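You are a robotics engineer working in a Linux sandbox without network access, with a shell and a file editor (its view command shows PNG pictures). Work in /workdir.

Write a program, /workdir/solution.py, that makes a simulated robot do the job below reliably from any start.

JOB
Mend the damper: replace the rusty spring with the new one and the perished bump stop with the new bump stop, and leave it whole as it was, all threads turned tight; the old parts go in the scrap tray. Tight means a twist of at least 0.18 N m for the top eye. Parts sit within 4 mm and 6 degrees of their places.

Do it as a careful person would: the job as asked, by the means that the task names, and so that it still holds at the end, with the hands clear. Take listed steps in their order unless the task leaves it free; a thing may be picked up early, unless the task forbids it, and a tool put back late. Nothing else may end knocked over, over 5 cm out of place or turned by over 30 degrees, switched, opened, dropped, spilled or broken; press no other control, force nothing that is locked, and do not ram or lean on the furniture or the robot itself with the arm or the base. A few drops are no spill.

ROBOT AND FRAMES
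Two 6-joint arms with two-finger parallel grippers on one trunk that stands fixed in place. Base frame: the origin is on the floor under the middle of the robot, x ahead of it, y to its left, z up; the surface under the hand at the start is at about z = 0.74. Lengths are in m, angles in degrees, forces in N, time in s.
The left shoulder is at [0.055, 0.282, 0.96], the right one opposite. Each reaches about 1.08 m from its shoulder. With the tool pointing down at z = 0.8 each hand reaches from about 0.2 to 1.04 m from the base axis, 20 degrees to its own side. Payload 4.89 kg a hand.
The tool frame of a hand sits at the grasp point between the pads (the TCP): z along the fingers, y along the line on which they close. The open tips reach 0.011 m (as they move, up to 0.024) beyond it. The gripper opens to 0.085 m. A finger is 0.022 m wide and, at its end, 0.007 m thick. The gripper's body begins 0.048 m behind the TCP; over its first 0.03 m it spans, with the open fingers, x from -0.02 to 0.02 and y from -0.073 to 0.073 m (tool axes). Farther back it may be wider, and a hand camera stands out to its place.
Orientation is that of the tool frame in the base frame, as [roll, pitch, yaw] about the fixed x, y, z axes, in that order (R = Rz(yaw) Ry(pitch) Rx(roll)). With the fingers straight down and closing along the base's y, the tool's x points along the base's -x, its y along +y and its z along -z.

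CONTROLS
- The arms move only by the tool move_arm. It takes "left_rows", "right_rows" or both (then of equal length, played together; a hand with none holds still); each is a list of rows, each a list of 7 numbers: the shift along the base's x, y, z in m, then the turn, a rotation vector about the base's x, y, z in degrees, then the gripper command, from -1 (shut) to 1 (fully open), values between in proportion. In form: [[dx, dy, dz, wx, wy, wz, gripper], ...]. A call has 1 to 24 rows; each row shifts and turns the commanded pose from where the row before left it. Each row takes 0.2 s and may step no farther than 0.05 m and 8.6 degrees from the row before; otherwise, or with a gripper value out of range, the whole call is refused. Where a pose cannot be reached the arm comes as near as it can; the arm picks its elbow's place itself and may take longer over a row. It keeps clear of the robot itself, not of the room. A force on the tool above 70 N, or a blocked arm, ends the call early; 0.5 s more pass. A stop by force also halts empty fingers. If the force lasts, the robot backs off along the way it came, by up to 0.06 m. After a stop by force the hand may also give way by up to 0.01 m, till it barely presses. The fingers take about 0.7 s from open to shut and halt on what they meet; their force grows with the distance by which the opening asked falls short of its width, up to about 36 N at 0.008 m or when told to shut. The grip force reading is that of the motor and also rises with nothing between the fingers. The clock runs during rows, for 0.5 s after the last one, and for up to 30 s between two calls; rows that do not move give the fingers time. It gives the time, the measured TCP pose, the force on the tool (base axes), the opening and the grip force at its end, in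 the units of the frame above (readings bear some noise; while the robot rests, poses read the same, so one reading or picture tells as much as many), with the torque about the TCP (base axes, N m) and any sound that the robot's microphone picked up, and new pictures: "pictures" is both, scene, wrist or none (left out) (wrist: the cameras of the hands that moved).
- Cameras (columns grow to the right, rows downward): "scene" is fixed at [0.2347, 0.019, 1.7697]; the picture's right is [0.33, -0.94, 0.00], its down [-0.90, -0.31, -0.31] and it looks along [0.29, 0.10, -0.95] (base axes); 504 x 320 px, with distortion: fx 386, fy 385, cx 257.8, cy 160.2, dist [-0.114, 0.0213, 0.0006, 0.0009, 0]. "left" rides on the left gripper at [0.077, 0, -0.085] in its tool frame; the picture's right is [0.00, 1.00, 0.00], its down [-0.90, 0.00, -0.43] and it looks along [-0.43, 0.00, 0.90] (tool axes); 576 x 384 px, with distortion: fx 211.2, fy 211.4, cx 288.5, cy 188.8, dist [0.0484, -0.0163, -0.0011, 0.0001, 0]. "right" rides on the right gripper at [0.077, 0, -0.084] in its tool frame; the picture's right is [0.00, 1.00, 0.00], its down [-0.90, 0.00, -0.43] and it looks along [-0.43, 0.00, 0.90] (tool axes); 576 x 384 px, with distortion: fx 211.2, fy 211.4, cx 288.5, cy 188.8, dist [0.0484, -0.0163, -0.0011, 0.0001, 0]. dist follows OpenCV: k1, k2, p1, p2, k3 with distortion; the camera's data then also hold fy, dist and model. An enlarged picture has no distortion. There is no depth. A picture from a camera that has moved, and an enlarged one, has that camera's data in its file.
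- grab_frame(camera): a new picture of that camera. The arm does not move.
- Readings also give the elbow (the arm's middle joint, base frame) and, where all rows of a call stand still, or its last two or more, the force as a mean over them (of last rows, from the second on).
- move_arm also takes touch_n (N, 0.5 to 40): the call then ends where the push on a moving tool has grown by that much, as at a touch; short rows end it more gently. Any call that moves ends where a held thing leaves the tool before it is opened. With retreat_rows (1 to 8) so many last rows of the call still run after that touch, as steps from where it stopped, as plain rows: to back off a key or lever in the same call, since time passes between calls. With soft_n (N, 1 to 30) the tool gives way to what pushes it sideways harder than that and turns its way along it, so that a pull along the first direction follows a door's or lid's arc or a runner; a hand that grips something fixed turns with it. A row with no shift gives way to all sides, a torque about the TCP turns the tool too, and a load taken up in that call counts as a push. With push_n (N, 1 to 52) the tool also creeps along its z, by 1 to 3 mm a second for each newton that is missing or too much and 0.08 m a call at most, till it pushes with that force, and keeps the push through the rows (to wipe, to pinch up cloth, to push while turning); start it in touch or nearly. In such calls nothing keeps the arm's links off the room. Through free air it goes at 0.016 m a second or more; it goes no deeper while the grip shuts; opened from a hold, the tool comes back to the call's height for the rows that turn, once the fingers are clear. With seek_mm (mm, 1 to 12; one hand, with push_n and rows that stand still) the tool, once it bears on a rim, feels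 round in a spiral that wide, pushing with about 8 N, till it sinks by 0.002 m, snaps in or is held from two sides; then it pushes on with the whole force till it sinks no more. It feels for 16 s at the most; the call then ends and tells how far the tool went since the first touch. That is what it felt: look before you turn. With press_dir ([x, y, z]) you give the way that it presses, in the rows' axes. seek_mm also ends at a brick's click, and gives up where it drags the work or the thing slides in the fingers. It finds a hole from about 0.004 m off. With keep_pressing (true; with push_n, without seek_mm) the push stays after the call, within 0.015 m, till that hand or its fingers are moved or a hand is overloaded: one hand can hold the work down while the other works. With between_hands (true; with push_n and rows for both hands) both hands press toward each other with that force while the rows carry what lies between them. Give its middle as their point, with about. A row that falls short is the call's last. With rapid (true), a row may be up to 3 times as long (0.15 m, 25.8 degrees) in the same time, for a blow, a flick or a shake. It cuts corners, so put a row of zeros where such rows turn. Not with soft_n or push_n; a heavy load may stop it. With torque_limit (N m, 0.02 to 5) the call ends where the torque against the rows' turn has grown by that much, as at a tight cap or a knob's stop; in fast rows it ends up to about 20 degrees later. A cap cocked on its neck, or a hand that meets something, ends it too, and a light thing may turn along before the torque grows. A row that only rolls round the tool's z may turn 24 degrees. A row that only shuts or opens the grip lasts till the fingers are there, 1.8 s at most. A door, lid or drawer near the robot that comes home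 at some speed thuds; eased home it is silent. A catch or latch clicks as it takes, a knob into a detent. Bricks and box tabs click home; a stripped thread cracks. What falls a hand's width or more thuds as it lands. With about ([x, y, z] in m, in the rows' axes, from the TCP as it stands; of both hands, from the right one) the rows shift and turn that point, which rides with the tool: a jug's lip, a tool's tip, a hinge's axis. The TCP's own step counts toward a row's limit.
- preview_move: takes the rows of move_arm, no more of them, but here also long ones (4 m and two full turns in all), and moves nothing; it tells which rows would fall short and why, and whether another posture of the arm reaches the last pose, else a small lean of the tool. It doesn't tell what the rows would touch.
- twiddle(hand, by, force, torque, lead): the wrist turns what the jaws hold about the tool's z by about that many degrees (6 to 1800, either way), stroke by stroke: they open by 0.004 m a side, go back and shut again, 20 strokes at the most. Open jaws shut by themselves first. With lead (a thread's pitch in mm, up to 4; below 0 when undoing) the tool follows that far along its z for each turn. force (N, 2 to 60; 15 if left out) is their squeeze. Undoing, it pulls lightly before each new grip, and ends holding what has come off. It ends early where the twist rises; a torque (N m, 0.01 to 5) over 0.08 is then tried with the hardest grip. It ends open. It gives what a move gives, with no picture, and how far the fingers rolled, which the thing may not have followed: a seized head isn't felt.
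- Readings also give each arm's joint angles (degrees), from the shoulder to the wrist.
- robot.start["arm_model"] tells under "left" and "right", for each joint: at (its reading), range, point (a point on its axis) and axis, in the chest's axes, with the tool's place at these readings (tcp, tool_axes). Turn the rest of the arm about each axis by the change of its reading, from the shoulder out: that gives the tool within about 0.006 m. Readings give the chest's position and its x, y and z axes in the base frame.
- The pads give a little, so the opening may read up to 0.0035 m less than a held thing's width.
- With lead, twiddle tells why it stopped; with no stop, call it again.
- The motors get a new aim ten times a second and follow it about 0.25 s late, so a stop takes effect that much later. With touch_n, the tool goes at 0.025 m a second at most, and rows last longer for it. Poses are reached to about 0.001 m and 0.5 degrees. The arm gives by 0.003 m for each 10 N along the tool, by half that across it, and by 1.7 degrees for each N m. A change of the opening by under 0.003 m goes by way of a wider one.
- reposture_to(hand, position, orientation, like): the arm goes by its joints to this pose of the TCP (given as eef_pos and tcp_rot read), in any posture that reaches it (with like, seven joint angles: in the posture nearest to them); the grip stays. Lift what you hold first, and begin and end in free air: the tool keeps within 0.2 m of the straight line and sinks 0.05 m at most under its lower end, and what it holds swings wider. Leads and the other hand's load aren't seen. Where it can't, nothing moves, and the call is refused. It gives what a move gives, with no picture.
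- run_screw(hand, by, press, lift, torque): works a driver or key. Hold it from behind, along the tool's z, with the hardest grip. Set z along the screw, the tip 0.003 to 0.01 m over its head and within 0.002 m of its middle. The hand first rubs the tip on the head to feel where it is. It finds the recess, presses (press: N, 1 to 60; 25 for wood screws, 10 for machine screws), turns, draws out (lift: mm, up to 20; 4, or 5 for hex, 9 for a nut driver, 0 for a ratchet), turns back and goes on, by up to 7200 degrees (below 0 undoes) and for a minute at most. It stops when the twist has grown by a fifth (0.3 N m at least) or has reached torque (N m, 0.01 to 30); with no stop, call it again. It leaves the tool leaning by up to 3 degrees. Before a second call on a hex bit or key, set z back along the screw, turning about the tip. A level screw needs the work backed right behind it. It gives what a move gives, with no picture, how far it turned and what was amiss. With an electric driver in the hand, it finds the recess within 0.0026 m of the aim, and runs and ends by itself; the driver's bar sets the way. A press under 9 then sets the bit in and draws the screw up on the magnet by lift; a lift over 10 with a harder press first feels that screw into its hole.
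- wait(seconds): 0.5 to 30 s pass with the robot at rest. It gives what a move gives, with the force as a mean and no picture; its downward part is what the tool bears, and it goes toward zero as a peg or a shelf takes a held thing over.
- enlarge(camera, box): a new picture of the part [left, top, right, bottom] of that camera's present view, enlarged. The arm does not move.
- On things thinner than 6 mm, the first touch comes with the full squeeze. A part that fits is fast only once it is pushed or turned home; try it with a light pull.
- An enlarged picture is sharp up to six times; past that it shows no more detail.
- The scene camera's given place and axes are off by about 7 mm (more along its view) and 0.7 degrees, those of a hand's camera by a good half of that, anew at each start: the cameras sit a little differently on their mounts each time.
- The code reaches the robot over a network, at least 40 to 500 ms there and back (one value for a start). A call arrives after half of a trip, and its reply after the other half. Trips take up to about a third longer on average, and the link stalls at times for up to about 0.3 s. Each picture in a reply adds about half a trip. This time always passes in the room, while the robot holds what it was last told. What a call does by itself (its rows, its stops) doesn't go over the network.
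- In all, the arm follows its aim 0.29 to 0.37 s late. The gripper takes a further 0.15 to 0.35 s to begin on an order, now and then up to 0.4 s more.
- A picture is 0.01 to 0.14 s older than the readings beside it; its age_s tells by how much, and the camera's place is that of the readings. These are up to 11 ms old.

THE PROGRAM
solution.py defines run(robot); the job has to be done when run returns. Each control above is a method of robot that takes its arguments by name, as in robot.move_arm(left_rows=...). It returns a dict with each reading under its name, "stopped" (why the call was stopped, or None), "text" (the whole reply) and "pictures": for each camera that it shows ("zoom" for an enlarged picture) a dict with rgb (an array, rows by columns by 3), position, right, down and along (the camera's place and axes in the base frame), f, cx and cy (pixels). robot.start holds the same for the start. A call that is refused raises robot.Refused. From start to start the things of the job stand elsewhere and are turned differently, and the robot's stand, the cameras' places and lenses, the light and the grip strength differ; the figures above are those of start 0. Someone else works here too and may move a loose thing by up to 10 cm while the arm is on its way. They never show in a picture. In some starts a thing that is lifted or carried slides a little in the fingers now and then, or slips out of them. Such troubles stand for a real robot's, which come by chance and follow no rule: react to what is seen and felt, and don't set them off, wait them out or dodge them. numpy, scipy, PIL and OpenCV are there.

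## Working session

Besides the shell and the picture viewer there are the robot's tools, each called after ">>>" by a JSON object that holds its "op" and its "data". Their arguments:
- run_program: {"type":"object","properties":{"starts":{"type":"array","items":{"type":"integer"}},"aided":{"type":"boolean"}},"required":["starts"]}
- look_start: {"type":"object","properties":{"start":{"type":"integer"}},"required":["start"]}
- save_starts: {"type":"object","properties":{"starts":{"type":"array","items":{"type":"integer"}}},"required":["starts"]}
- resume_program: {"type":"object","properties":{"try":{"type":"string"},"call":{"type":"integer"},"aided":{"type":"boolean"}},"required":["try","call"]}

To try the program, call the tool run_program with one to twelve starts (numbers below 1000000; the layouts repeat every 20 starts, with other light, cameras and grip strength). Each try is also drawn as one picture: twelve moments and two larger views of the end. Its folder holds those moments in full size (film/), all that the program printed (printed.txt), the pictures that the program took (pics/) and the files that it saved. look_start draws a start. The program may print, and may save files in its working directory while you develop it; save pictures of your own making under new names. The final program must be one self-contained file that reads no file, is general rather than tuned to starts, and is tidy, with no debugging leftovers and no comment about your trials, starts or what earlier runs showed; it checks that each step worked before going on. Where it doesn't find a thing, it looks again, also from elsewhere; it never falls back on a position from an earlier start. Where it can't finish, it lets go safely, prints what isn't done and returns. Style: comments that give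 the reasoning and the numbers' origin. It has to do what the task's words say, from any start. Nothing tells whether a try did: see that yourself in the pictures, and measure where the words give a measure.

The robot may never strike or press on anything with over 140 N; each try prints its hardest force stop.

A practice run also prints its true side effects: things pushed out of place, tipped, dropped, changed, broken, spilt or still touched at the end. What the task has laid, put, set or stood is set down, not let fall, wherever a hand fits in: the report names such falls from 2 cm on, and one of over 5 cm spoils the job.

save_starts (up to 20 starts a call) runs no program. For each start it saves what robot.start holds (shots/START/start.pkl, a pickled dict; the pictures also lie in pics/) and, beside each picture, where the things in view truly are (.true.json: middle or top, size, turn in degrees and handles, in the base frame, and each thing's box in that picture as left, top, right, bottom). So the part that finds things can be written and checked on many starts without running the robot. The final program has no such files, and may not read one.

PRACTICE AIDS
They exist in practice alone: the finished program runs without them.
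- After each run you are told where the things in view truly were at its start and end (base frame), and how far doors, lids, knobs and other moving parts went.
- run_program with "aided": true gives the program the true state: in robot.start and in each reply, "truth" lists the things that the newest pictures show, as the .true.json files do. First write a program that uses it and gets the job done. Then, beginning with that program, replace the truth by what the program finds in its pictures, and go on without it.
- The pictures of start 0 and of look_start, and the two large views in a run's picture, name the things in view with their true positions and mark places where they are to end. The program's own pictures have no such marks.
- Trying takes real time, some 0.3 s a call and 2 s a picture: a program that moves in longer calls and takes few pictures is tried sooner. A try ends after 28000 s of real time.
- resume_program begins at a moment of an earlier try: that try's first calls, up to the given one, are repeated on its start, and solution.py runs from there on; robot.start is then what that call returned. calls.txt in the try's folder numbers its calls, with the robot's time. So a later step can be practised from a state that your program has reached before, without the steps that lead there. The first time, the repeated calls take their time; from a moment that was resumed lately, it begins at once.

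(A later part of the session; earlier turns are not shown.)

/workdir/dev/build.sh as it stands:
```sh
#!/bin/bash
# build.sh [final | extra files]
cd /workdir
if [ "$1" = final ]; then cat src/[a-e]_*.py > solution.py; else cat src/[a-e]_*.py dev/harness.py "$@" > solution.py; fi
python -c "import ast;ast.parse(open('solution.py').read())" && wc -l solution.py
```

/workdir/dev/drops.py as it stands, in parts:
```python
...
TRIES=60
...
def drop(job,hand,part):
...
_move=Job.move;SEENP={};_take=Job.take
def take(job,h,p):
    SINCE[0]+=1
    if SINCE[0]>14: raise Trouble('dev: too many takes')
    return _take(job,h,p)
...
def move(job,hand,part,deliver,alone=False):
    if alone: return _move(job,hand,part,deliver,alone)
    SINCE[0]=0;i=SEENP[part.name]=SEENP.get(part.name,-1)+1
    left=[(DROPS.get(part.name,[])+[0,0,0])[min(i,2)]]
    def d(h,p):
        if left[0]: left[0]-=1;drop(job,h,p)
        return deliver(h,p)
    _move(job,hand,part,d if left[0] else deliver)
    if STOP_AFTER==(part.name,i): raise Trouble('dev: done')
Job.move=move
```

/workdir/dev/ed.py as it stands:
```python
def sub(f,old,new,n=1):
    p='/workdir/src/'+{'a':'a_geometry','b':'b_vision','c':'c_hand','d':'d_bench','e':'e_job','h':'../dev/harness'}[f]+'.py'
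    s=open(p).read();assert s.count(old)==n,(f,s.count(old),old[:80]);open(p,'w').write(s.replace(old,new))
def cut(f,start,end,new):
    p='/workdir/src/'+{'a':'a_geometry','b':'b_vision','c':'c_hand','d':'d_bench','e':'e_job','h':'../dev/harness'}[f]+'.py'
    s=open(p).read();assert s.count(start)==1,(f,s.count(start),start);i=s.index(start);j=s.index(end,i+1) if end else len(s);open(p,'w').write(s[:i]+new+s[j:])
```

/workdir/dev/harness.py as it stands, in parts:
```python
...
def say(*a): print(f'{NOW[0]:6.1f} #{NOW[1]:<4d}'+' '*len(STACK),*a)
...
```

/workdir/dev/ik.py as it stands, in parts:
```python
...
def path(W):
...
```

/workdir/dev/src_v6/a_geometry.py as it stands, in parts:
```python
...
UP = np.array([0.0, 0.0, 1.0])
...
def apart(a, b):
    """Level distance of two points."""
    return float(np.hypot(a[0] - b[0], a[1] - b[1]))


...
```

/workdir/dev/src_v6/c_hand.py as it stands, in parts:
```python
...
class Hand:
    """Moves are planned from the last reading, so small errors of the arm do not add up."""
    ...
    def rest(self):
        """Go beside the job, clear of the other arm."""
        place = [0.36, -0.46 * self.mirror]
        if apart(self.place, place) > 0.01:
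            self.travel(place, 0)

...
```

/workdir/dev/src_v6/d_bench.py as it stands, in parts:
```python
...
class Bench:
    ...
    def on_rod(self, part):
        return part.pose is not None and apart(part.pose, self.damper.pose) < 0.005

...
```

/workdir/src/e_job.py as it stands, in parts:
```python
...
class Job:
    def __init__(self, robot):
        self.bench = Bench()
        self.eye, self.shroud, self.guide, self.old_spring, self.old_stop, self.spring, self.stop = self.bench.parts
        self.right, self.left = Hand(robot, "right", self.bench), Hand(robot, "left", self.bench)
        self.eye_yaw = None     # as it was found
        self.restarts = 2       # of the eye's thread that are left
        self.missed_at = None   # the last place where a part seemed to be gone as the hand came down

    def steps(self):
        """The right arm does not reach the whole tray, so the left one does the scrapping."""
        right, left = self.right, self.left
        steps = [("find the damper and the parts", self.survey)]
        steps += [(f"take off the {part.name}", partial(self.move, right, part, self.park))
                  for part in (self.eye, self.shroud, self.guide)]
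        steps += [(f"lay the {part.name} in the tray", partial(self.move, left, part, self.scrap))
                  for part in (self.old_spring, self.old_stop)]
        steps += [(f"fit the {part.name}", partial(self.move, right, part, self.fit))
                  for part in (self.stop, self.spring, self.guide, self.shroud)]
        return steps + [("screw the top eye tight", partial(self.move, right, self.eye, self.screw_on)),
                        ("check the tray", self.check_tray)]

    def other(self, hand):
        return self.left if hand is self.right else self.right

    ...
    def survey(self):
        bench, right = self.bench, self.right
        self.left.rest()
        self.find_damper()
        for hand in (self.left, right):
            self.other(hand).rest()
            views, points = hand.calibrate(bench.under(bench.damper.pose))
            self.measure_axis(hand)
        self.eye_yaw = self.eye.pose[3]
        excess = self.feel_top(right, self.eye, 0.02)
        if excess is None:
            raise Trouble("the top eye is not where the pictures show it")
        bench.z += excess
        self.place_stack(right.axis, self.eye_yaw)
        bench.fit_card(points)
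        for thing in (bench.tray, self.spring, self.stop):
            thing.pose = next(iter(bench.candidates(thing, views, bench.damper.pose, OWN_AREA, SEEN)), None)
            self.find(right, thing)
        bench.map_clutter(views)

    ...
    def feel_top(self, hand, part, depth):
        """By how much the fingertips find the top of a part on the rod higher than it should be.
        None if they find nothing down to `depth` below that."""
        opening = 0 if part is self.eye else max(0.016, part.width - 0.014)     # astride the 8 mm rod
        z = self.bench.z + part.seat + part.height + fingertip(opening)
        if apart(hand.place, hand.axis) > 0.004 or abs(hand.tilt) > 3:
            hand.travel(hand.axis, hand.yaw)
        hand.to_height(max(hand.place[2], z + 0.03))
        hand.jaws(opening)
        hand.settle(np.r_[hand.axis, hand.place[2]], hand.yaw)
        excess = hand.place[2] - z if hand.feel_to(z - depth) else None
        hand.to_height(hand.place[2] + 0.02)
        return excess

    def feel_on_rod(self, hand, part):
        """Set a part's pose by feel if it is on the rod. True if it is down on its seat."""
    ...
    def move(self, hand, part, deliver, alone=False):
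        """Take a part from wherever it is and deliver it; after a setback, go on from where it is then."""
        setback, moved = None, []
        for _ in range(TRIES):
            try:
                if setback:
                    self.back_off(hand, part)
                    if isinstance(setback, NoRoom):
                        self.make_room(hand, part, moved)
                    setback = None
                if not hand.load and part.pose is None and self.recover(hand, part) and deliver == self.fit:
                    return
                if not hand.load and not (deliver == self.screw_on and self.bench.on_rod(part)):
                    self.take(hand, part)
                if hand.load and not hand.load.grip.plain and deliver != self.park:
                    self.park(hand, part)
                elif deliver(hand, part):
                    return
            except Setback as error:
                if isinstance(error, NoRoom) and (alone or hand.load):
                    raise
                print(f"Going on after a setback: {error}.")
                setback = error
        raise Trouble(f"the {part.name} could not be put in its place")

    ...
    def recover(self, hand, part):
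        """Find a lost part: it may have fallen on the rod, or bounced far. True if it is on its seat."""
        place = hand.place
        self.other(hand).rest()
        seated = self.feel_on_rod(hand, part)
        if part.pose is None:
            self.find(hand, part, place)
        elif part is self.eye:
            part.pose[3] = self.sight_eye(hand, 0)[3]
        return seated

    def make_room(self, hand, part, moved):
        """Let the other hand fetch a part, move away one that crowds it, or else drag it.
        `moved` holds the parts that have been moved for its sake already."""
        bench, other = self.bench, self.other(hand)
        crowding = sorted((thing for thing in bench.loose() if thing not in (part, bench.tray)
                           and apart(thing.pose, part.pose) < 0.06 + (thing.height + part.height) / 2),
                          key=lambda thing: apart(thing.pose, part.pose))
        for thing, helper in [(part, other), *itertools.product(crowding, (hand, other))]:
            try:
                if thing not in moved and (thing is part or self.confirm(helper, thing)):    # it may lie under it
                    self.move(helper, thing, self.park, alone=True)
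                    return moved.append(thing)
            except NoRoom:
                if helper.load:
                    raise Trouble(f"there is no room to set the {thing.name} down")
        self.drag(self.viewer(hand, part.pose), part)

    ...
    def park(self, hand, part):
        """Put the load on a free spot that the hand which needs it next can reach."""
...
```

>>> {"op": "run_program", "data": {"starts": [200,201,202,203,204,205,206,207,208,209]}}

```text
start 200: the program ran to its end; ended at 1382 s after 683 calls; force stops 0; side effects: none; picture: runs/043_start200/film.png
truly, at the start (base frame, m): new bump stop middle [0.585, -0.141, 0.75], turned -4.0 degrees; new spring middle [0.49, 0.062, 0.799], turned 68.0 degrees; blue shroud middle [0.555, 0.085, 0.893], turned -90.0 degrees; top eye middle [0.555, 0.085, 0.952], turned -90.0 degrees; rusty spring middle [0.555, 0.085, 0.861], turned -90.0 degrees; scrap top [0.546, 0.275, 0.744], turned -52.0 degrees; spark plug middle [0.635, 0.555, 0.794], turned -90.0 degrees; reed valve middle [0.635, 0.485, 0.771], turned -90.0 degrees; plug cap middle [0.555, 0.45, 0.764], turned -90.0 degrees; hollow dowel middle [0.555, 0.515, 0.748], turned -90.0 degrees
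truly, at the end (base frame, m): new spring middle [0.555, 0.084, 0.861], turned 161.0 degrees; blue shroud middle [0.554, 0.084, 0.893], turned -177.0 degrees; top eye middle [0.555, 0.085, 0.952], turned -89.0 degrees; rusty spring middle [0.529, 0.256, 0.761], turned 128.0 degrees; perished bump stop middle [0.6, 0.32, 0.754], turned -7.0 degrees; scrap top [0.546, 0.275, 0.744], turned -52.0 degrees; head nut middle [0.49, 0.44, 0.749], turned -90.0 degrees; head nut middle [0.49, 0.49, 0.749], turned -90.0 degrees; wheel hub middle [0.525, -0.445, 0.768], turned -90.0 degrees; head nut middle [0.49, 0.54, 0.749], turned -90.0 degrees; plug cap middle [0.555, 0.45, 0.764], turned -90.0 degrees; head nut middle [0.49, 0.59, 0.749], turned -90.0 degrees; rubber bush middle [0.475, -0.315, 0.751], turned -90.0 degrees; hollow dowel middle [0.555, 0.515, 0.748], turned -90.0 degrees; sprocket middle [0.525, -0.61, 0.761], turned -70.0 degrees; rubber bush middle [0.533, -0.315, 0.751], turned -90.0 degrees
The top eye is tightened to 0.34 N m.
The top eye is tightened to 0.37 N m.
The damper is mended and the old parts are in the tray.

start 201: the program ran to its end; ended at 865 s after 495 calls; force stops 0; side effects: none; picture: runs/043_start201/film.png
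truly, at the start (base frame, m): new bump stop middle [0.45, -0.007, 0.75], turned -125.0 degrees; new spring middle [0.658, -0.013, 0.799], turned -31.0 degrees; blue shroud middle [0.555, -0.065, 0.893], turned -90.0 degrees; top eye middle [0.555, -0.065, 0.952], turned -90.0 degrees; rusty spring middle [0.555, -0.065, 0.861], turned -90.0 degrees; scrap top [0.524, 0.112, 0.744], turned -87.0 degrees
truly, at the end (base frame, m): new bump stop middle [0.555, -0.066, 0.885], turned -95.0 degrees; new spring middle [0.556, -0.065, 0.861], turned 103.0 degrees; spring guide middle [0.555, -0.065, 0.92], turned -177.0 degrees; blue shroud middle [0.555, -0.064, 0.893], turned 178.0 degrees; top eye middle [0.555, -0.065, 0.952], turned -90.0 degrees; rusty spring middle [0.498, 0.116, 0.761], turned 93.0 degrees; perished bump stop middle [0.595, 0.116, 0.754], turned -42.0 degrees; scrap top [0.524, 0.112, 0.744], turned -87.0 degrees; rubber bush middle [0.475, -0.465, 0.751], turned -90.0 degrees; rubber bush middle [0.475, -0.405, 0.751], turned -90.0 degrees; head nut middle [0.49, 0.44, 0.749], turned -90.0 degrees; head nut middle [0.49, 0.39, 0.749], turned -90.0 degrees; rubber bush middle [0.533, -0.465, 0.751], turned -90.0 degrees; head nut middle [0.49, 0.34, 0.749], turned -90.0 degrees; rubber bush middle [0.533, -0.405, 0.751], turned -90.0 degrees; wheel hub middle [0.525, -0.595, 0.768], turned -90.0 degrees
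The top eye is tightened to 0.40 N m.
The damper is mended and the old parts are in the tray.

start 202: the program ran to its end; ended at 890 s after 496 calls; force stops 0; side effects: none; picture: runs/043_start202/film.png
truly, at the start (base frame, m): new bump stop middle [0.473, -0.261, 0.75], turned -21.0 degrees; new spring middle [0.495, -0.149, 0.799], turned 111.0 degrees; blue shroud middle [0.605, -0.065, 0.893], turned -90.0 degrees; top eye middle [0.605, -0.065, 0.952], turned -90.0 degrees; rusty spring middle [0.605, -0.065, 0.861], turned -90.0 degrees; scrap top [0.547, 0.072, 0.744], turned -75.0 degrees; scrap tray middle [0.547, 0.072, 0.755], turned -75.0 degrees; plug cap middle [0.605, 0.3, 0.764], turned -90.0 degrees; head nut middle [0.54, 0.29, 0.749], turned -90.0 degrees; rubber bush middle [0.525, -0.405, 0.751], turned -90.0 degrees; rubber bush middle [0.583, -0.405, 0.751], turned -90.0 degrees
truly, at the end (base frame, m): new spring middle [0.605, -0.066, 0.861], turned -116.0 degrees; spring guide middle [0.605, -0.065, 0.92], turned -167.0 degrees; blue shroud middle [0.605, -0.066, 0.893], turned -174.0 degrees; top eye middle [0.605, -0.065, 0.952], turned -91.0 degrees; rusty spring middle [0.523, 0.068, 0.761], turned 105.0 degrees; perished bump stop middle [0.615, 0.089, 0.754], turned -30.0 degrees; scrap top [0.547, 0.072, 0.744], turned -75.0 degrees; rubber bush middle [0.525, -0.465, 0.751], turned -90.0 degrees; rubber bush middle [0.525, -0.405, 0.751], turned -90.0 degrees; head nut middle [0.54, 0.44, 0.749], turned -90.0 degrees; head nut middle [0.54, 0.39, 0.749], turned -90.0 degrees; head nut middle [0.54, 0.34, 0.749], turned -90.0 degrees; rubber bush middle [0.583, -0.465, 0.751], turned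 -90.0 degrees; rubber bush middle [0.583, -0.405, 0.751], turned -90.0 degrees; wheel hub middle [0.575, -0.595, 0.768], turned -90.0 degrees; head nut middle [0.54, 0.29, 0.749], turned -90.0 degrees
The top eye is tightened to 0.52 N m.
The damper is mended and the old parts are in the tray.

start 203: the program ran to its end; ended at 945 s after 529 calls; force stops 0; side effects: none; picture: runs/043_start203/film.png
truly, at the start (base frame, m): new bump stop middle [0.72, -0.17, 0.75], turned 72.0 degrees; new spring middle [0.657, -0.217, 0.799], turned 131.0 degrees; blue shroud middle [0.605, -0.115, 0.893], turned -90.0 degrees; top eye middle [0.605, -0.115, 0.952], turned -90.0 degrees; rusty spring middle [0.605, -0.115, 0.861], turned -90.0 degrees; scrap top [0.593, 0.078, 0.744], turned -66.0 degrees; plug cap middle [0.605, 0.25, 0.764], turned -90.0 degrees; head nut middle [0.54, 0.24, 0.749], turned -90.0 degrees; head nut middle [0.54, 0.29, 0.749], turned -90.0 degrees; reed valve middle [0.685, 0.285, 0.771], turned -90.0 degrees
truly, at the end (base frame, m): new bump stop middle [0.605, -0.115, 0.885], turned -138.0 degrees; new spring middle [0.605, -0.115, 0.861], turned -109.0 degrees; blue shroud middle [0.605, -0.114, 0.893], turned -169.0 degrees; top eye middle [0.605, -0.115, 0.952], turned 90.0 degrees; rusty spring middle [0.568, 0.072, 0.761], turned 114.0 degrees; perished bump stop middle [0.656, 0.105, 0.754], turned -21.0 degrees; scrap top [0.593, 0.078, 0.744], turned -66.0 degrees; rubber bush middle [0.525, -0.455, 0.751], turned -90.0 degrees; rubber bush middle [0.525, -0.515, 0.751], turned -90.0 degrees; head nut middle [0.54, 0.39, 0.749], turned -90.0 degrees; head nut middle [0.54, 0.34, 0.749],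 turned -90.0 degrees; rubber bush middle [0.583, -0.455, 0.751], turned -90.0 degrees; rubber bush middle [0.583, -0.515, 0.751], turned -90.0 degrees; head nut middle [0.54, 0.29, 0.749], turned -90.0 degrees; hollow dowel middle [0.605, 0.375, 0.748], turned -90.0 degrees; wheel hub middle [0.575, -0.645, 0.768], turned -90.0 degrees
The top eye is tightened to 0.44 N m.
The damper is mended and the old parts are in the tray.

start 204: the program ran to its end; ended at 889 s after 510 calls; force stops 0; side effects: none; picture: runs/043_start204/film.png
truly, at the start (base frame, m): new bump stop middle [0.48, -0.027, 0.75], turned -72.0 degrees; new spring middle [0.585, -0.181, 0.799], turned 180.0 degrees; blue shroud middle [0.555, 0.035, 0.893], turned -90.0 degrees; top eye middle [0.555, 0.035, 0.952], turned -90.0 degrees; rusty spring middle [0.555, 0.035, 0.861], turned -90.0 degrees; scrap top [0.526, 0.168, 0.744], turned -61.0 degrees
truly, at the end (base frame, m): new spring middle [0.556, 0.035, 0.861], turned -46.0 degrees; blue shroud middle [0.555, 0.034, 0.893], turned 180.0 degrees; top eye middle [0.555, 0.035, 0.952], turned -90.0 degrees; rusty spring middle [0.501, 0.159, 0.761], turned 120.0 degrees; perished bump stop middle [0.586, 0.203, 0.754], turned -15.0 degrees; scrap top [0.526, 0.168, 0.744], turned -61.0 degrees; head nut middle [0.49, 0.44, 0.749], turned -90.0 degrees; head nut middle [0.49, 0.49, 0.749], turned -90.0 degrees; wheel hub middle [0.525, -0.495, 0.768], turned -90.0 degrees; rubber bush middle [0.475, -0.365, 0.751], turned -90.0 degrees; head nut middle [0.49, 0.39, 0.749], turned -90.0 degrees; head nut middle [0.49, 0.54, 0.749], turned -90.0 degrees; plug cap middle [0.555, 0.4, 0.764], turned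 -90.0 degrees; rubber bush middle [0.475, -0.305, 0.751], turned -90.0 degrees; rubber bush middle [0.533, -0.365, 0.751], turned -90.0 degrees; hollow dowel middle [0.555, 0.465, 0.748], turned -90.0 degrees
The top eye is tightened to 0.50 N m.
The damper is mended and the old parts are in the tray.

start 205: the program ran to its end; ended at 1043 s after 514 calls; force stops 0; side effects: none; picture: runs/043_start205/film.png
truly, at the start (base frame, m): new bump stop middle [0.748, 0.038, 0.75], turned 26.0 degrees; new spring middle [0.64, -0.194, 0.799], turned -42.0 degrees; blue shroud middle [0.655, -0.015, 0.893], turned -90.0 degrees; top eye middle [0.655, -0.015, 0.952], turned -90.0 degrees; rusty spring middle [0.655, -0.015, 0.861], turned -90.0 degrees; scrap top [0.592, 0.156, 0.744], turned -100.0 degrees; rubber bush middle [0.575, -0.355, 0.751], turned -90.0 degrees; rubber bush middle [0.633, -0.355, 0.751], turned -90.0 degrees; rubber bush middle [0.575, -0.415, 0.751], turned -90.0 degrees; rubber bush middle [0.633, -0.415, 0.751], turned -90.0 degrees
truly, at the end (base frame, m): new bump stop middle [0.655, -0.015, 0.885], turned -154.0 degrees; new spring middle [0.655, -0.015, 0.861], turned 90.0 degrees; spring guide middle [0.655, -0.015, 0.92], turned -179.0 degrees; blue shroud middle [0.654, -0.016, 0.893], turned 179.0 degrees; top eye middle [0.655, -0.015, 0.952], turned 91.0 degrees; rusty spring middle [0.57, 0.165, 0.761], turned 81.0 degrees; perished bump stop middle [0.662, 0.144, 0.754], turned -144.0 degrees; scrap top [0.592, 0.156, 0.744], turned -100.0 degrees; rubber bush middle [0.575, -0.415, 0.751], turned -90.0 degrees; head nut middle [0.59, 0.44, 0.749], turned -90.0 degrees; head nut middle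 [0.59, 0.49, 0.749], turned -90.0 degrees; rubber bush middle [0.575, -0.355, 0.751], turned -90.0 degrees; head nut middle [0.59, 0.39, 0.749], turned -90.0 degrees; head nut middle [0.59, 0.34, 0.749], turned -90.0 degrees; wheel hub middle [0.625, -0.545, 0.768], turned -90.0 degrees; rubber bush middle [0.633, -0.415, 0.751], turned -90.0 degrees
The top eye is tightened to 0.34 N m.
The damper is mended and the old parts are in the tray.

start 206: the program ran to its end; ended at 1139 s after 561 calls; force stops 0; side effects: none; picture: runs/043_start206/film.png
truly, at the start (base frame, m): new bump stop middle [0.701, 0.041, 0.75], turned 10.0 degrees; new spring middle [0.687, -0.239, 0.799], turned -157.0 degrees; blue shroud middle [0.605, -0.015, 0.893], turned -90.0 degrees; top eye middle [0.605, -0.015, 0.952], turned -90.0 degrees; rusty spring middle [0.605, -0.015, 0.861], turned -90.0 degrees; scrap top [0.533, 0.132, 0.744], turned -68.0 degrees
truly, at the end (base frame, m): new bump stop middle [0.605, -0.015, 0.885], turned -69.0 degrees; new spring middle [0.605, -0.015, 0.861], turned -18.0 degrees; spring guide middle [0.469, -0.011, 0.748], turned -141.0 degrees; blue shroud middle [0.604, -0.015, 0.884], turned -152.0 degrees; top eye middle [0.615, -0.156, 0.761], turned -90.0 degrees; rusty spring middle [0.509, 0.126, 0.761], turned 113.0 degrees; perished bump stop middle [0.598, 0.159, 0.754], turned -22.0 degrees; scrap top [0.533, 0.132, 0.744], turned -68.0 degrees; rubber bush middle [0.525, -0.415, 0.751], turned -90.0 degrees; head nut middle [0.54, 0.44, 0.749], turned -90.0 degrees; head nut middle [0.54, 0.49, 0.749], turned -90.0 degrees; head nut middle [0.54, 0.39, 0.749], turned -90.0 degrees; rubber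 bush middle [0.525, -0.355, 0.751], turned -90.0 degrees; wheel hub middle [0.575, -0.545, 0.768], turned -90.0 degrees; head nut middle [0.54, 0.34, 0.749], turned -90.0 degrees; rubber bush middle [0.583, -0.415, 0.751], turned -90.0 degrees
Going on after a setback: the new bump stop is no longer where it was.
Going on after a setback: the shroud slipped out of the fingers.
Stopped: the shroud is not to be found.
Not done: fit the shroud; screw the top eye tight; check the tray.

start 207: the program ran to its end; ended at 867 s after 494 calls; force stops 0; side effects: none; picture: runs/043_start207/film.png
truly, at the start (base frame, m): new bump stop middle [0.768, -0.043, 0.75], turned 10.0 degrees; new spring middle [0.589, -0.116, 0.799], turned -21.0 degrees; blue shroud middle [0.655, -0.015, 0.893], turned -90.0 degrees; top eye middle [0.655, -0.015, 0.952], turned -90.0 degrees; rusty spring middle [0.655, -0.015, 0.861], turned -90.0 degrees; scrap top [0.61, 0.143, 0.744], turned -86.0 degrees; rubber bush middle [0.575, -0.355, 0.751], turned -90.0 degrees
truly, at the end (base frame, m): new bump stop middle [0.655, -0.016, 0.885], turned 68.0 degrees; new spring middle [0.655, -0.015, 0.861], turned 114.0 degrees; spring guide middle [0.655, -0.014, 0.92], turned -179.0 degrees; blue shroud middle [0.655, -0.015, 0.893], turned -176.0 degrees; top eye middle [0.655, -0.015, 0.952], turned 90.0 degrees; rusty spring middle [0.609, 0.149, 0.761], turned 94.0 degrees; perished bump stop middle [0.69, 0.147, 0.754], turned -41.0 degrees; scrap top [0.61, 0.143, 0.744], turned -86.0 degrees; rubber bush middle [0.575, -0.415, 0.751], turned -90.0 degrees; head nut middle [0.59, 0.44, 0.749], turned -90.0 degrees; head nut middle [0.59, 0.49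, 0.749], turned -90.0 degrees; rubber bush middle [0.575, -0.355, 0.751], turned -90.0 degrees; head nut middle [0.59, 0.39, 0.749], turned -90.0 degrees; head nut middle [0.59, 0.34, 0.749], turned -90.0 degrees; wheel hub middle [0.625, -0.545, 0.768], turned -90.0 degrees; rubber bush middle [0.633, -0.415, 0.751], turned -90.0 degrees
The top eye is tightened to 0.41 N m.
The damper is mended and the old parts are in the tray.

start 208: the program ran to its end; ended at 948 s after 535 calls; force stops 0; side effects: none; picture: runs/043_start208/film.png
truly, at the start (base frame, m): new bump stop middle [0.612, -0.147, 0.75], turned -156.0 degrees; new spring middle [0.712, -0.162, 0.799], turned -157.0 degrees; blue shroud middle [0.605, -0.015, 0.893], turned -90.0 degrees; top eye middle [0.605, -0.015, 0.952], turned -90.0 degrees; rusty spring middle [0.605, -0.015, 0.861], turned -90.0 degrees; scrap top [0.525, 0.174, 0.744], turned -85.0 degrees; rubber bush middle [0.525, -0.355, 0.751], turned -90.0 degrees
truly, at the end (base frame, m): new bump stop middle [0.605, -0.015, 0.885], turned -63.0 degrees; new spring middle [0.605, -0.016, 0.861], turned -19.0 degrees; spring guide middle [0.605, -0.016, 0.92], turned -177.0 degrees; blue shroud middle [0.604, -0.016, 0.893], turned -180.0 degrees; top eye middle [0.605, -0.015, 0.952], turned -89.0 degrees; rusty spring middle [0.501, 0.175, 0.761], turned 96.0 degrees; perished bump stop middle [0.596, 0.179, 0.754], turned -40.0 degrees; scrap top [0.525, 0.174, 0.744], turned -85.0 degrees; rubber bush middle [0.525, -0.415, 0.751], turned -90.0 degrees; head nut middle [0.54, 0.44, 0.749], turned -90.0 degrees; head nut middle [0.54, 0.49, 0.749], turned -90.0 degrees; rubber bush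 middle [0.525, -0.355, 0.751], turned -90.0 degrees; head nut middle [0.54, 0.39, 0.749], turned -90.0 degrees; wheel hub middle [0.575, -0.545, 0.768], turned -90.0 degrees; head nut middle [0.54, 0.34, 0.749], turned -90.0 degrees; rubber bush middle [0.583, -0.415, 0.751], turned -90.0 degrees
Going on after a setback: the new bump stop is no longer where it was.
The top eye is tightened to 0.38 N m.
The damper is mended and the old parts are in the tray.

start 209: the program ran to its end; ended at 1377 s after 673 calls; force stops 0; side effects: none; picture: runs/043_start209/film.png
truly, at the start (base frame, m): new bump stop middle [0.46, 0.003, 0.75], turned 163.0 degrees; new spring middle [0.403, -0.022, 0.799], turned 20.0 degrees; blue shroud middle [0.555, 0.035, 0.893], turned -90.0 degrees; top eye middle [0.555, 0.035, 0.952], turned -90.0 degrees; rusty spring middle [0.555, 0.035, 0.861], turned -90.0 degrees; scrap top [0.532, 0.179, 0.744], turned -107.0 degrees; rubber bush middle [0.533, -0.305, 0.751], turned -90.0 degrees
truly, at the end (base frame, m): new bump stop middle [0.555, 0.035, 0.885], turned 41.0 degrees; new spring middle [0.555, 0.034, 0.861], turned 154.0 degrees; spring guide middle [0.555, 0.035, 0.92], turned -170.0 degrees; blue shroud middle [0.554, 0.035, 0.893], turned -172.0 degrees; top eye middle [0.555, 0.035, 0.952], turned 87.0 degrees; rusty spring middle [0.51, 0.189, 0.761], turned 74.0 degrees; perished bump stop middle [0.599, 0.157, 0.754], turned -152.0 degrees; scrap top [0.532, 0.179, 0.744], turned -107.0 degrees; head nut middle [0.49, 0.44, 0.749], turned -90.0 degrees; head nut middle [0.49, 0.49, 0.749], turned -90.0 degrees; wheel hub middle [0.525, -0.495, 0.768], turned -90.0 degrees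; rubber bush middle [0.475, -0.365, 0.751], turned -90.0 degrees; head nut middle [0.49, 0.39, 0.749], turned -90.0 degrees; head nut middle [0.49, 0.54, 0.749], turned -90.0 degrees; plug cap middle [0.555, 0.4, 0.764], turned -90.0 degrees; rubber bush middle [0.475, -0.305, 0.751], turned -90.0 degrees
The top eye is tightened to 0.80 N m.
The top eye is tightened to 0.52 N m.
The damper is mended and the old parts are in the tray.
```

View /workdir/runs/043_start206/film.png

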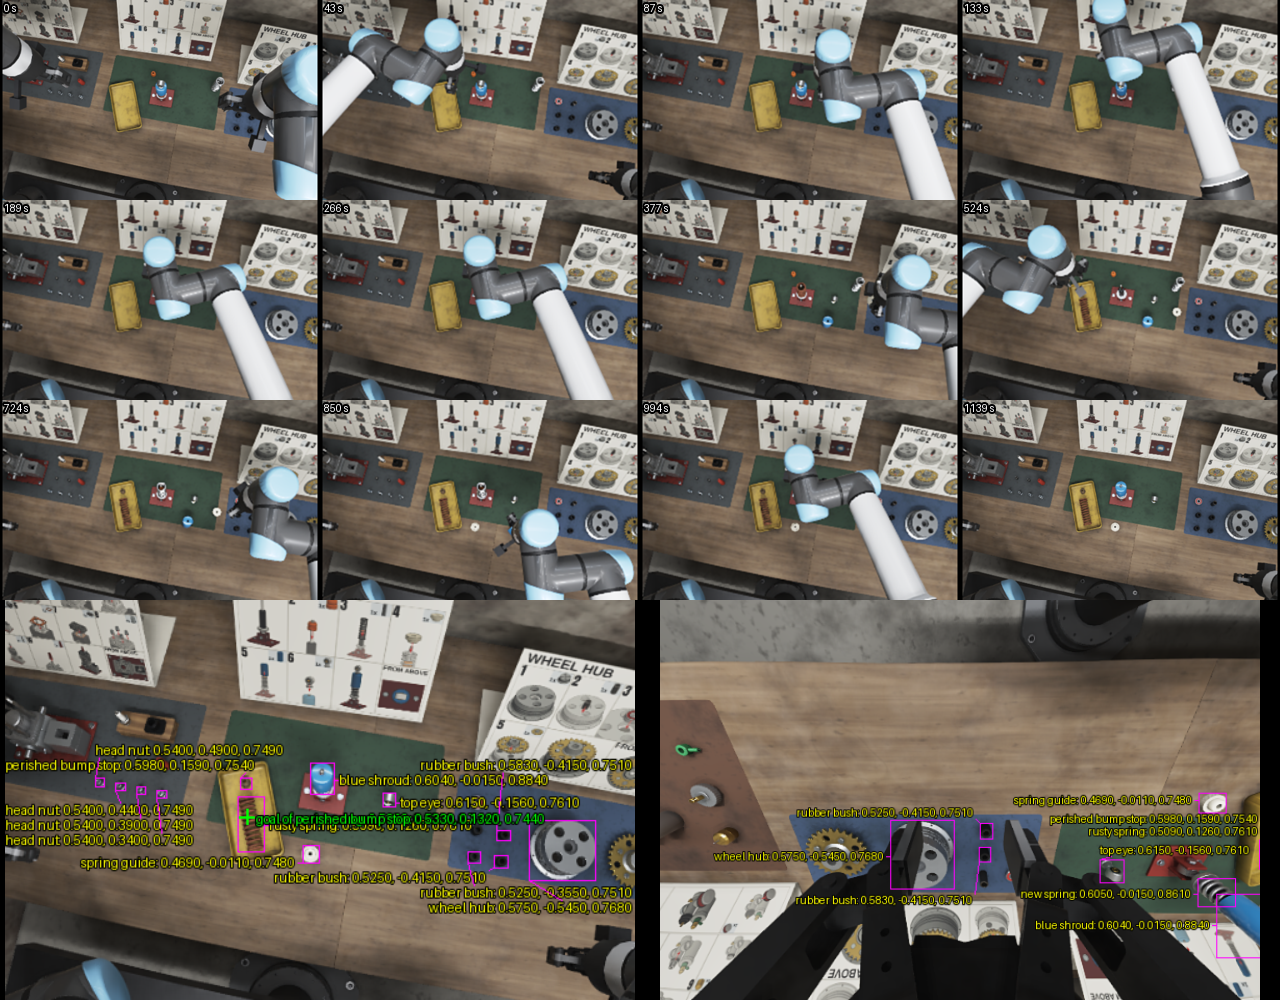

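```bash
cd /workdir; ls runs/043_start206 runs/043_start206/film; ls runs/043_start206/pics | grep png | tail -80 | tr '\n' ' '; sed -n 290,420p runs/043_start206/calls.txt | awk '{printf "%s:%s:%s  ", $1,$2,substr($4,1,4)}'
```

```text
runs/043_start206:
calls.txt
film
film.png
pics
printed.txt
solution.py

runs/043_start206/film:
00_0s.png
01_43s.png
02_87s.png
03_133s.png
04_189s.png
05_266s.png
06_377s.png
07_524s.png
08_724s.png
09_850s.png
10_994s.png
11_1139s.png
212_zoom.png 228_right.png 239_zoom.png 241_zoom.png 260_left.png 270_zoom.png 272_zoom.png 286_left.png 296_zoom.png 298_zoom.png 301_zoom.png 303_zoom.png 306_right.png 311_zoom.png 316_zoom.png 318_zoom.png 320_zoom.png 322_zoom.png 325_zoom.png 327_zoom.png 331_right.png 335_zoom.png 344_zoom.png 364_zoom.png 366_zoom.png 369_right.png 375_zoom.png 380_zoom.png 401_zoom.png 403_zoom.png 406_right.png 410_zoom.png 415_zoom.png 434_zoom.png 436_zoom.png 439_right.png 445_zoom.png 448_zoom.png 463_zoom.png 465_zoom.png 467_zoom.png 469_zoom.png 472_zoom.png 474_zoom.png 477_right.png 483_zoom.png 491_zoom.png 499_right.png 511_zoom.png 513_zoom.png 516_right.png 525_zoom.png 527_zoom.png 529_zoom.png 531_zoom.png 534_right.png 538_zoom.png 541_zoom.png 563_zoom.png 565_zoom.png 567_zoom.png 569_zoom.png 571_zoom.png 573_zoom.png 575_zoom.png 578_zoom.png 581_zoom.png 583_zoom.png 586_zoom.png 588_zoom.png 591_zoom.png 593_zoom.png 596_zoom.png 598_zoom.png 602_zoom.png 604_zoom.png 607_zoom.png 609_zoom.png 612_zoom.png 614_zoom.png 290:606.6:move  291:606.9:enla  292:608.3:move  293:609.5:move  294:610.6:move  295:613.8:move  296:615.0:move  297:616.2:move  298:617.3:move  299:617.6:enla  300:619.9:move  301:622.7:move  302:627.2:move  303:628.6:move  304:629.8:move  305:631.0:move  306:634.3:move  307:641.6:move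  308:643.0:move  309:644.5:move  310:645.9:move  311:647.7:move  312:648.9:move  313:650.1:move  314:651.3:move  315:653.9:move  316:655.1:move  317:658.6:move  318:659.0:enla  319:663.5:move  320:663.9:enla  321:665.0:prev  322:666.9:move  323:667.3:grab  324:669.1:move  325:670.3:move  326:671.4:move  327:672.6:move  328:673.8:move  329:674.1:enla  330:678.4:move  331:679.6:move  332:680.8:move  333:681.9:move  334:682.3:enla  335:684.9:move  336:687.9:move  337:693.7:move  338:695.5:move  339:696.7:move  340:697.8:move  341:699.0:move  342:704.8:move  343:708.5:move  344:710.1:move  345:711.5:move  346:713.1:move  347:714.3:move  348:715.5:move  349:716.7:move  350:719.2:move  351:720.4:move  352:723.8:move  353:724.1:enla  354:728.6:move  355:729.0:enla  356:729.9:prev  357:731.9:move  358:732.2:grab  359:734.2:move  360:735.4:move  361:739.4:move  362:739.7:enla  363:742.8:move  364:744.0:move  365:745.2:move  366:746.3:move  367:746.6:enla  368:749.3:move  369:752.1:move  370:757.9:move  371:759.9:move  372:761.0:move  373:762.2:move  374:763.4:move  375:766.7:move  376:770.5:move  377:771.8:move  378:773.6:move  379:775.0:move  380:776.8:move  381:777.9:move  382:780.5:move  383:781.7:move  384:785.0:move  385:785.4:enla  386:789.9:move  387:790.3:enla  388:791.2:prev  389:793.2:move  390:793.5:grab  391:795.5:move  392:796.7:move  393:797.9:move  394:799.0:move  395:800.8:move  396:801.1:enla  397:805.7:move  398:806.0:enla  399:808.5:move  400:811.3:move  401:813.8:move  402:815.7:move  403:816.9:move  404:819.5:move  405:820.7:move  406:822.3:move  407:823.4:move  408:824.6:move  409:825.8:move  410:829.9:move  411:831.1:move  412:833.8:move  413:834.1:enla  414:838.7:move  415:839.0:enla  416:841.8:move  417:842.2:enla  418:846.7:move  419:847.1:enla  420:849.7:move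  
```

```bash
cd /workdir && python - <<'EOF'
import cv2,numpy as np
d='runs/043_start206/pics/'
N=['406_right','415_zoom','436_zoom','439_right','463_zoom','465_zoom','467_zoom','469_zoom','477_right']
ims=[]
for n in N:
    im=cv2.resize(cv2.imread(d+n+'.png'),(480,320));im=(255*(im/255)**.75).astype(np.uint8);cv2.putText(im,n,(4,14),0,.5,(0,255,255));ims.append(im)
cv2.imwrite('pics/v.png',np.vstack([np.hstack(ims[i:i+3]) for i in (0,3,6)]))
EOF
```

```text
(no output)
```

View /workdir/pics/v.png

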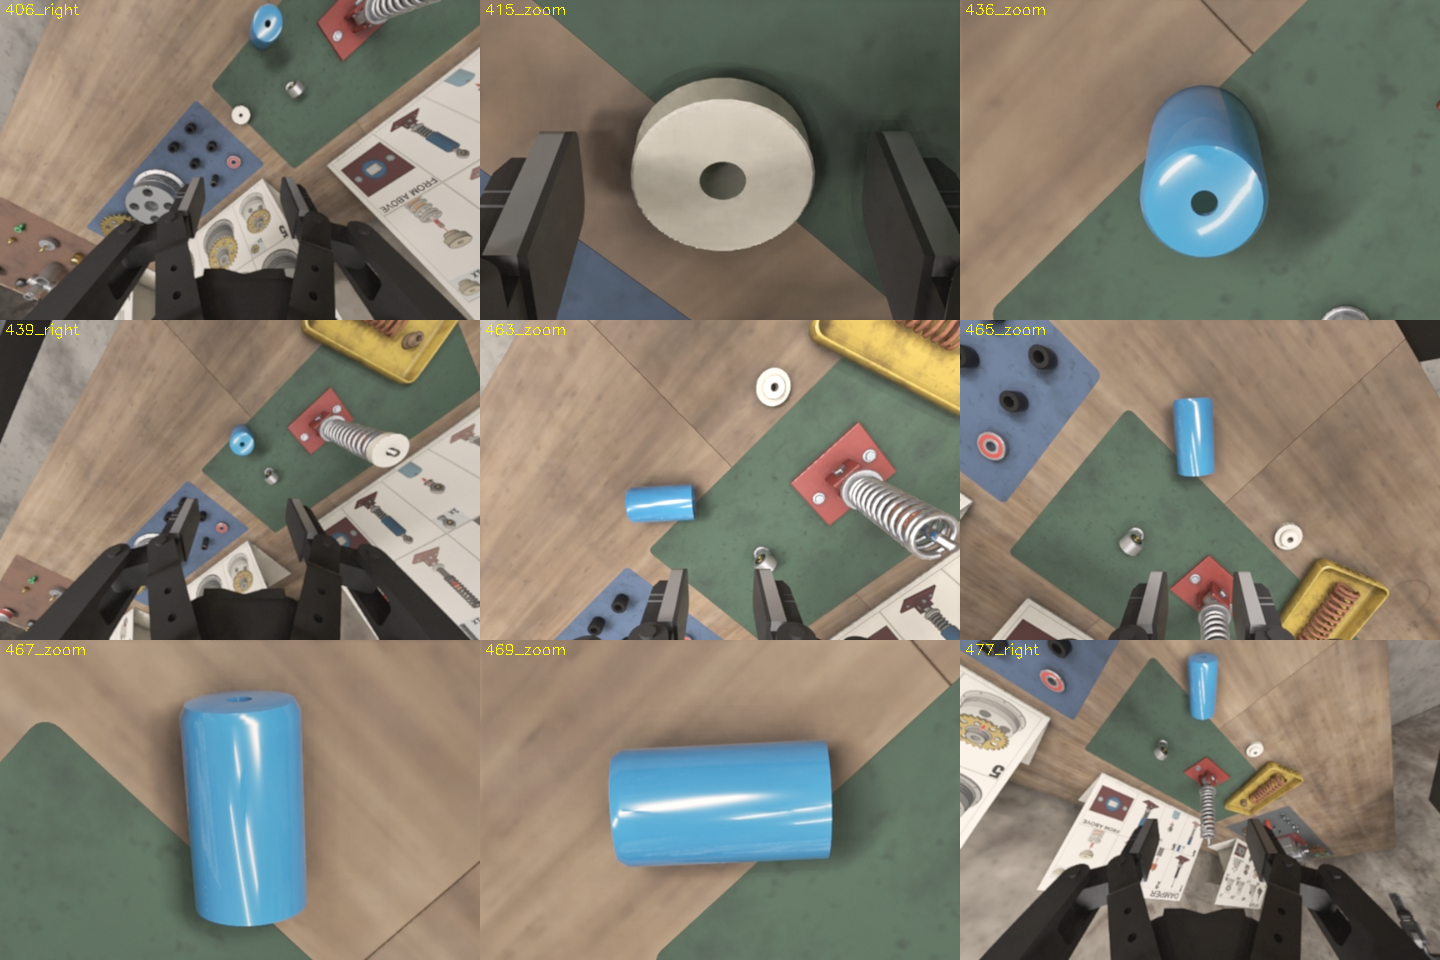

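```bash
cd /workdir && cat > /tmp/e8.py <<'EOF'
import sys; sys.path.insert(0,'/workdir/dev')
from ed import *
sub('e','''        self.right, self.left = Hand(''','''        self.stack = (self.stop, self.spring, self.guide, self.shroud, self.eye)       # when mended, from below
        self.right, self.left = Hand(''')
sub('e','''        steps += [(f"fit the {part.name}", partial(self.move, right, part, self.fit))
                  for part in (self.stop, self.spring, self.guide, self.shroud)]
''','''        steps += [(f"fit the {part.name}", partial(self.move, right, part, self.fit)) for part in self.stack[:-1]]
''')
sub('e','''        for _ in range(TRIES):
''','''        for attempt in range(TRIES):
''')
sub('e','''                if not hand.load and not (deliver == self.screw_on and self.bench.on_rod(part)):
                    self.take(hand, part)
''','''                if not hand.load and not (deliver == self.screw_on and self.bench.on_rod(part)):
                    if attempt and deliver in (self.fit, self.screw_on):
                        self.check_under(hand, part)
                    self.take(hand, part)
''')
sub('e','''        place = hand.place
        self.other(hand).rest()
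        seated =''','''        place = hand.place
        seated =''')
sub('e','''        if apart(hand.place, hand.axis) > 0.004 or abs(hand.tilt) > 3:
''','''        self.other(hand).rest()
        if apart(hand.place, hand.axis) > 0.004 or abs(hand.tilt) > 3:
''')
sub('e','''    def make_room(self, hand, part, moved):''','''    def check_under(self, hand, part):
        """Make sure of the part on which another is to rest; a falling one may knock it off the rod."""
        under = dict(zip(self.stack[1:], self.stack)).get(part)
        if under and not self.bench.on_rod(part) and not self.feel_on_rod(hand, under):
            self.move(hand, under, self.fit)

    def make_room(self, hand, part, moved):''')
EOF
python /tmp/e8.py; cat > /tmp/x.py <<'EOF'
SEED=12;DROPS={'top eye':[0,1],'new spring':[1]};STOP_AFTER=None
EOF
cat > dev/knock.py <<'EOF'

# ---- dev only: the guide leaves the rod without the program's knowledge as the shroud is lost ----
_fit=Job.fit;KN=[]
def fit(job,hand,part):
    if part is job.shroud and not KN:
        KN.append(1);job.park(hand,part);job.take(hand,job.guide)
        try: drop(job,hand,job.guide)
        finally:
            job.guide.pose=job.bench.seated(job.guide);job.guide.up=UP;part.pose=None;part.up=np.zeros(3);say('KNOCKED')
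    return _fit(job,hand,part)
Job.fit=fit
EOF
grep -n "deliver" dev/drops.py | head; dev/build.sh /tmp/x.py dev/drops.py dev/knock.py
```

```text
24:def move(job,hand,part,deliver,alone=False):
25:    if alone: return _move(job,hand,part,deliver,alone)
30:        return deliver(h,p)
31:    _move(job,hand,part,d if left[0] else deliver)
1701 solution.py
```

```bash
cd /workdir && python - <<'EOF'
s=open('dev/drops.py').read()
old=s[s.index("    def d(h,p):"):s.index("    if STOP_AFTER==")]
new='''    class D:
        def __eq__(s,o): return deliver==o
        def __call__(s,h,p):
            if left[0]: left[0]-=1;drop(job,h,p)
            return deliver(h,p)
    _move(job,hand,part,D() if left[0] else deliver)
'''
open('dev/drops.py','w').write(s.replace(old,new))
EOF
dev/build.sh /tmp/x.py dev/drops.py dev/knock.py
```

```text
1703 solution.py
```

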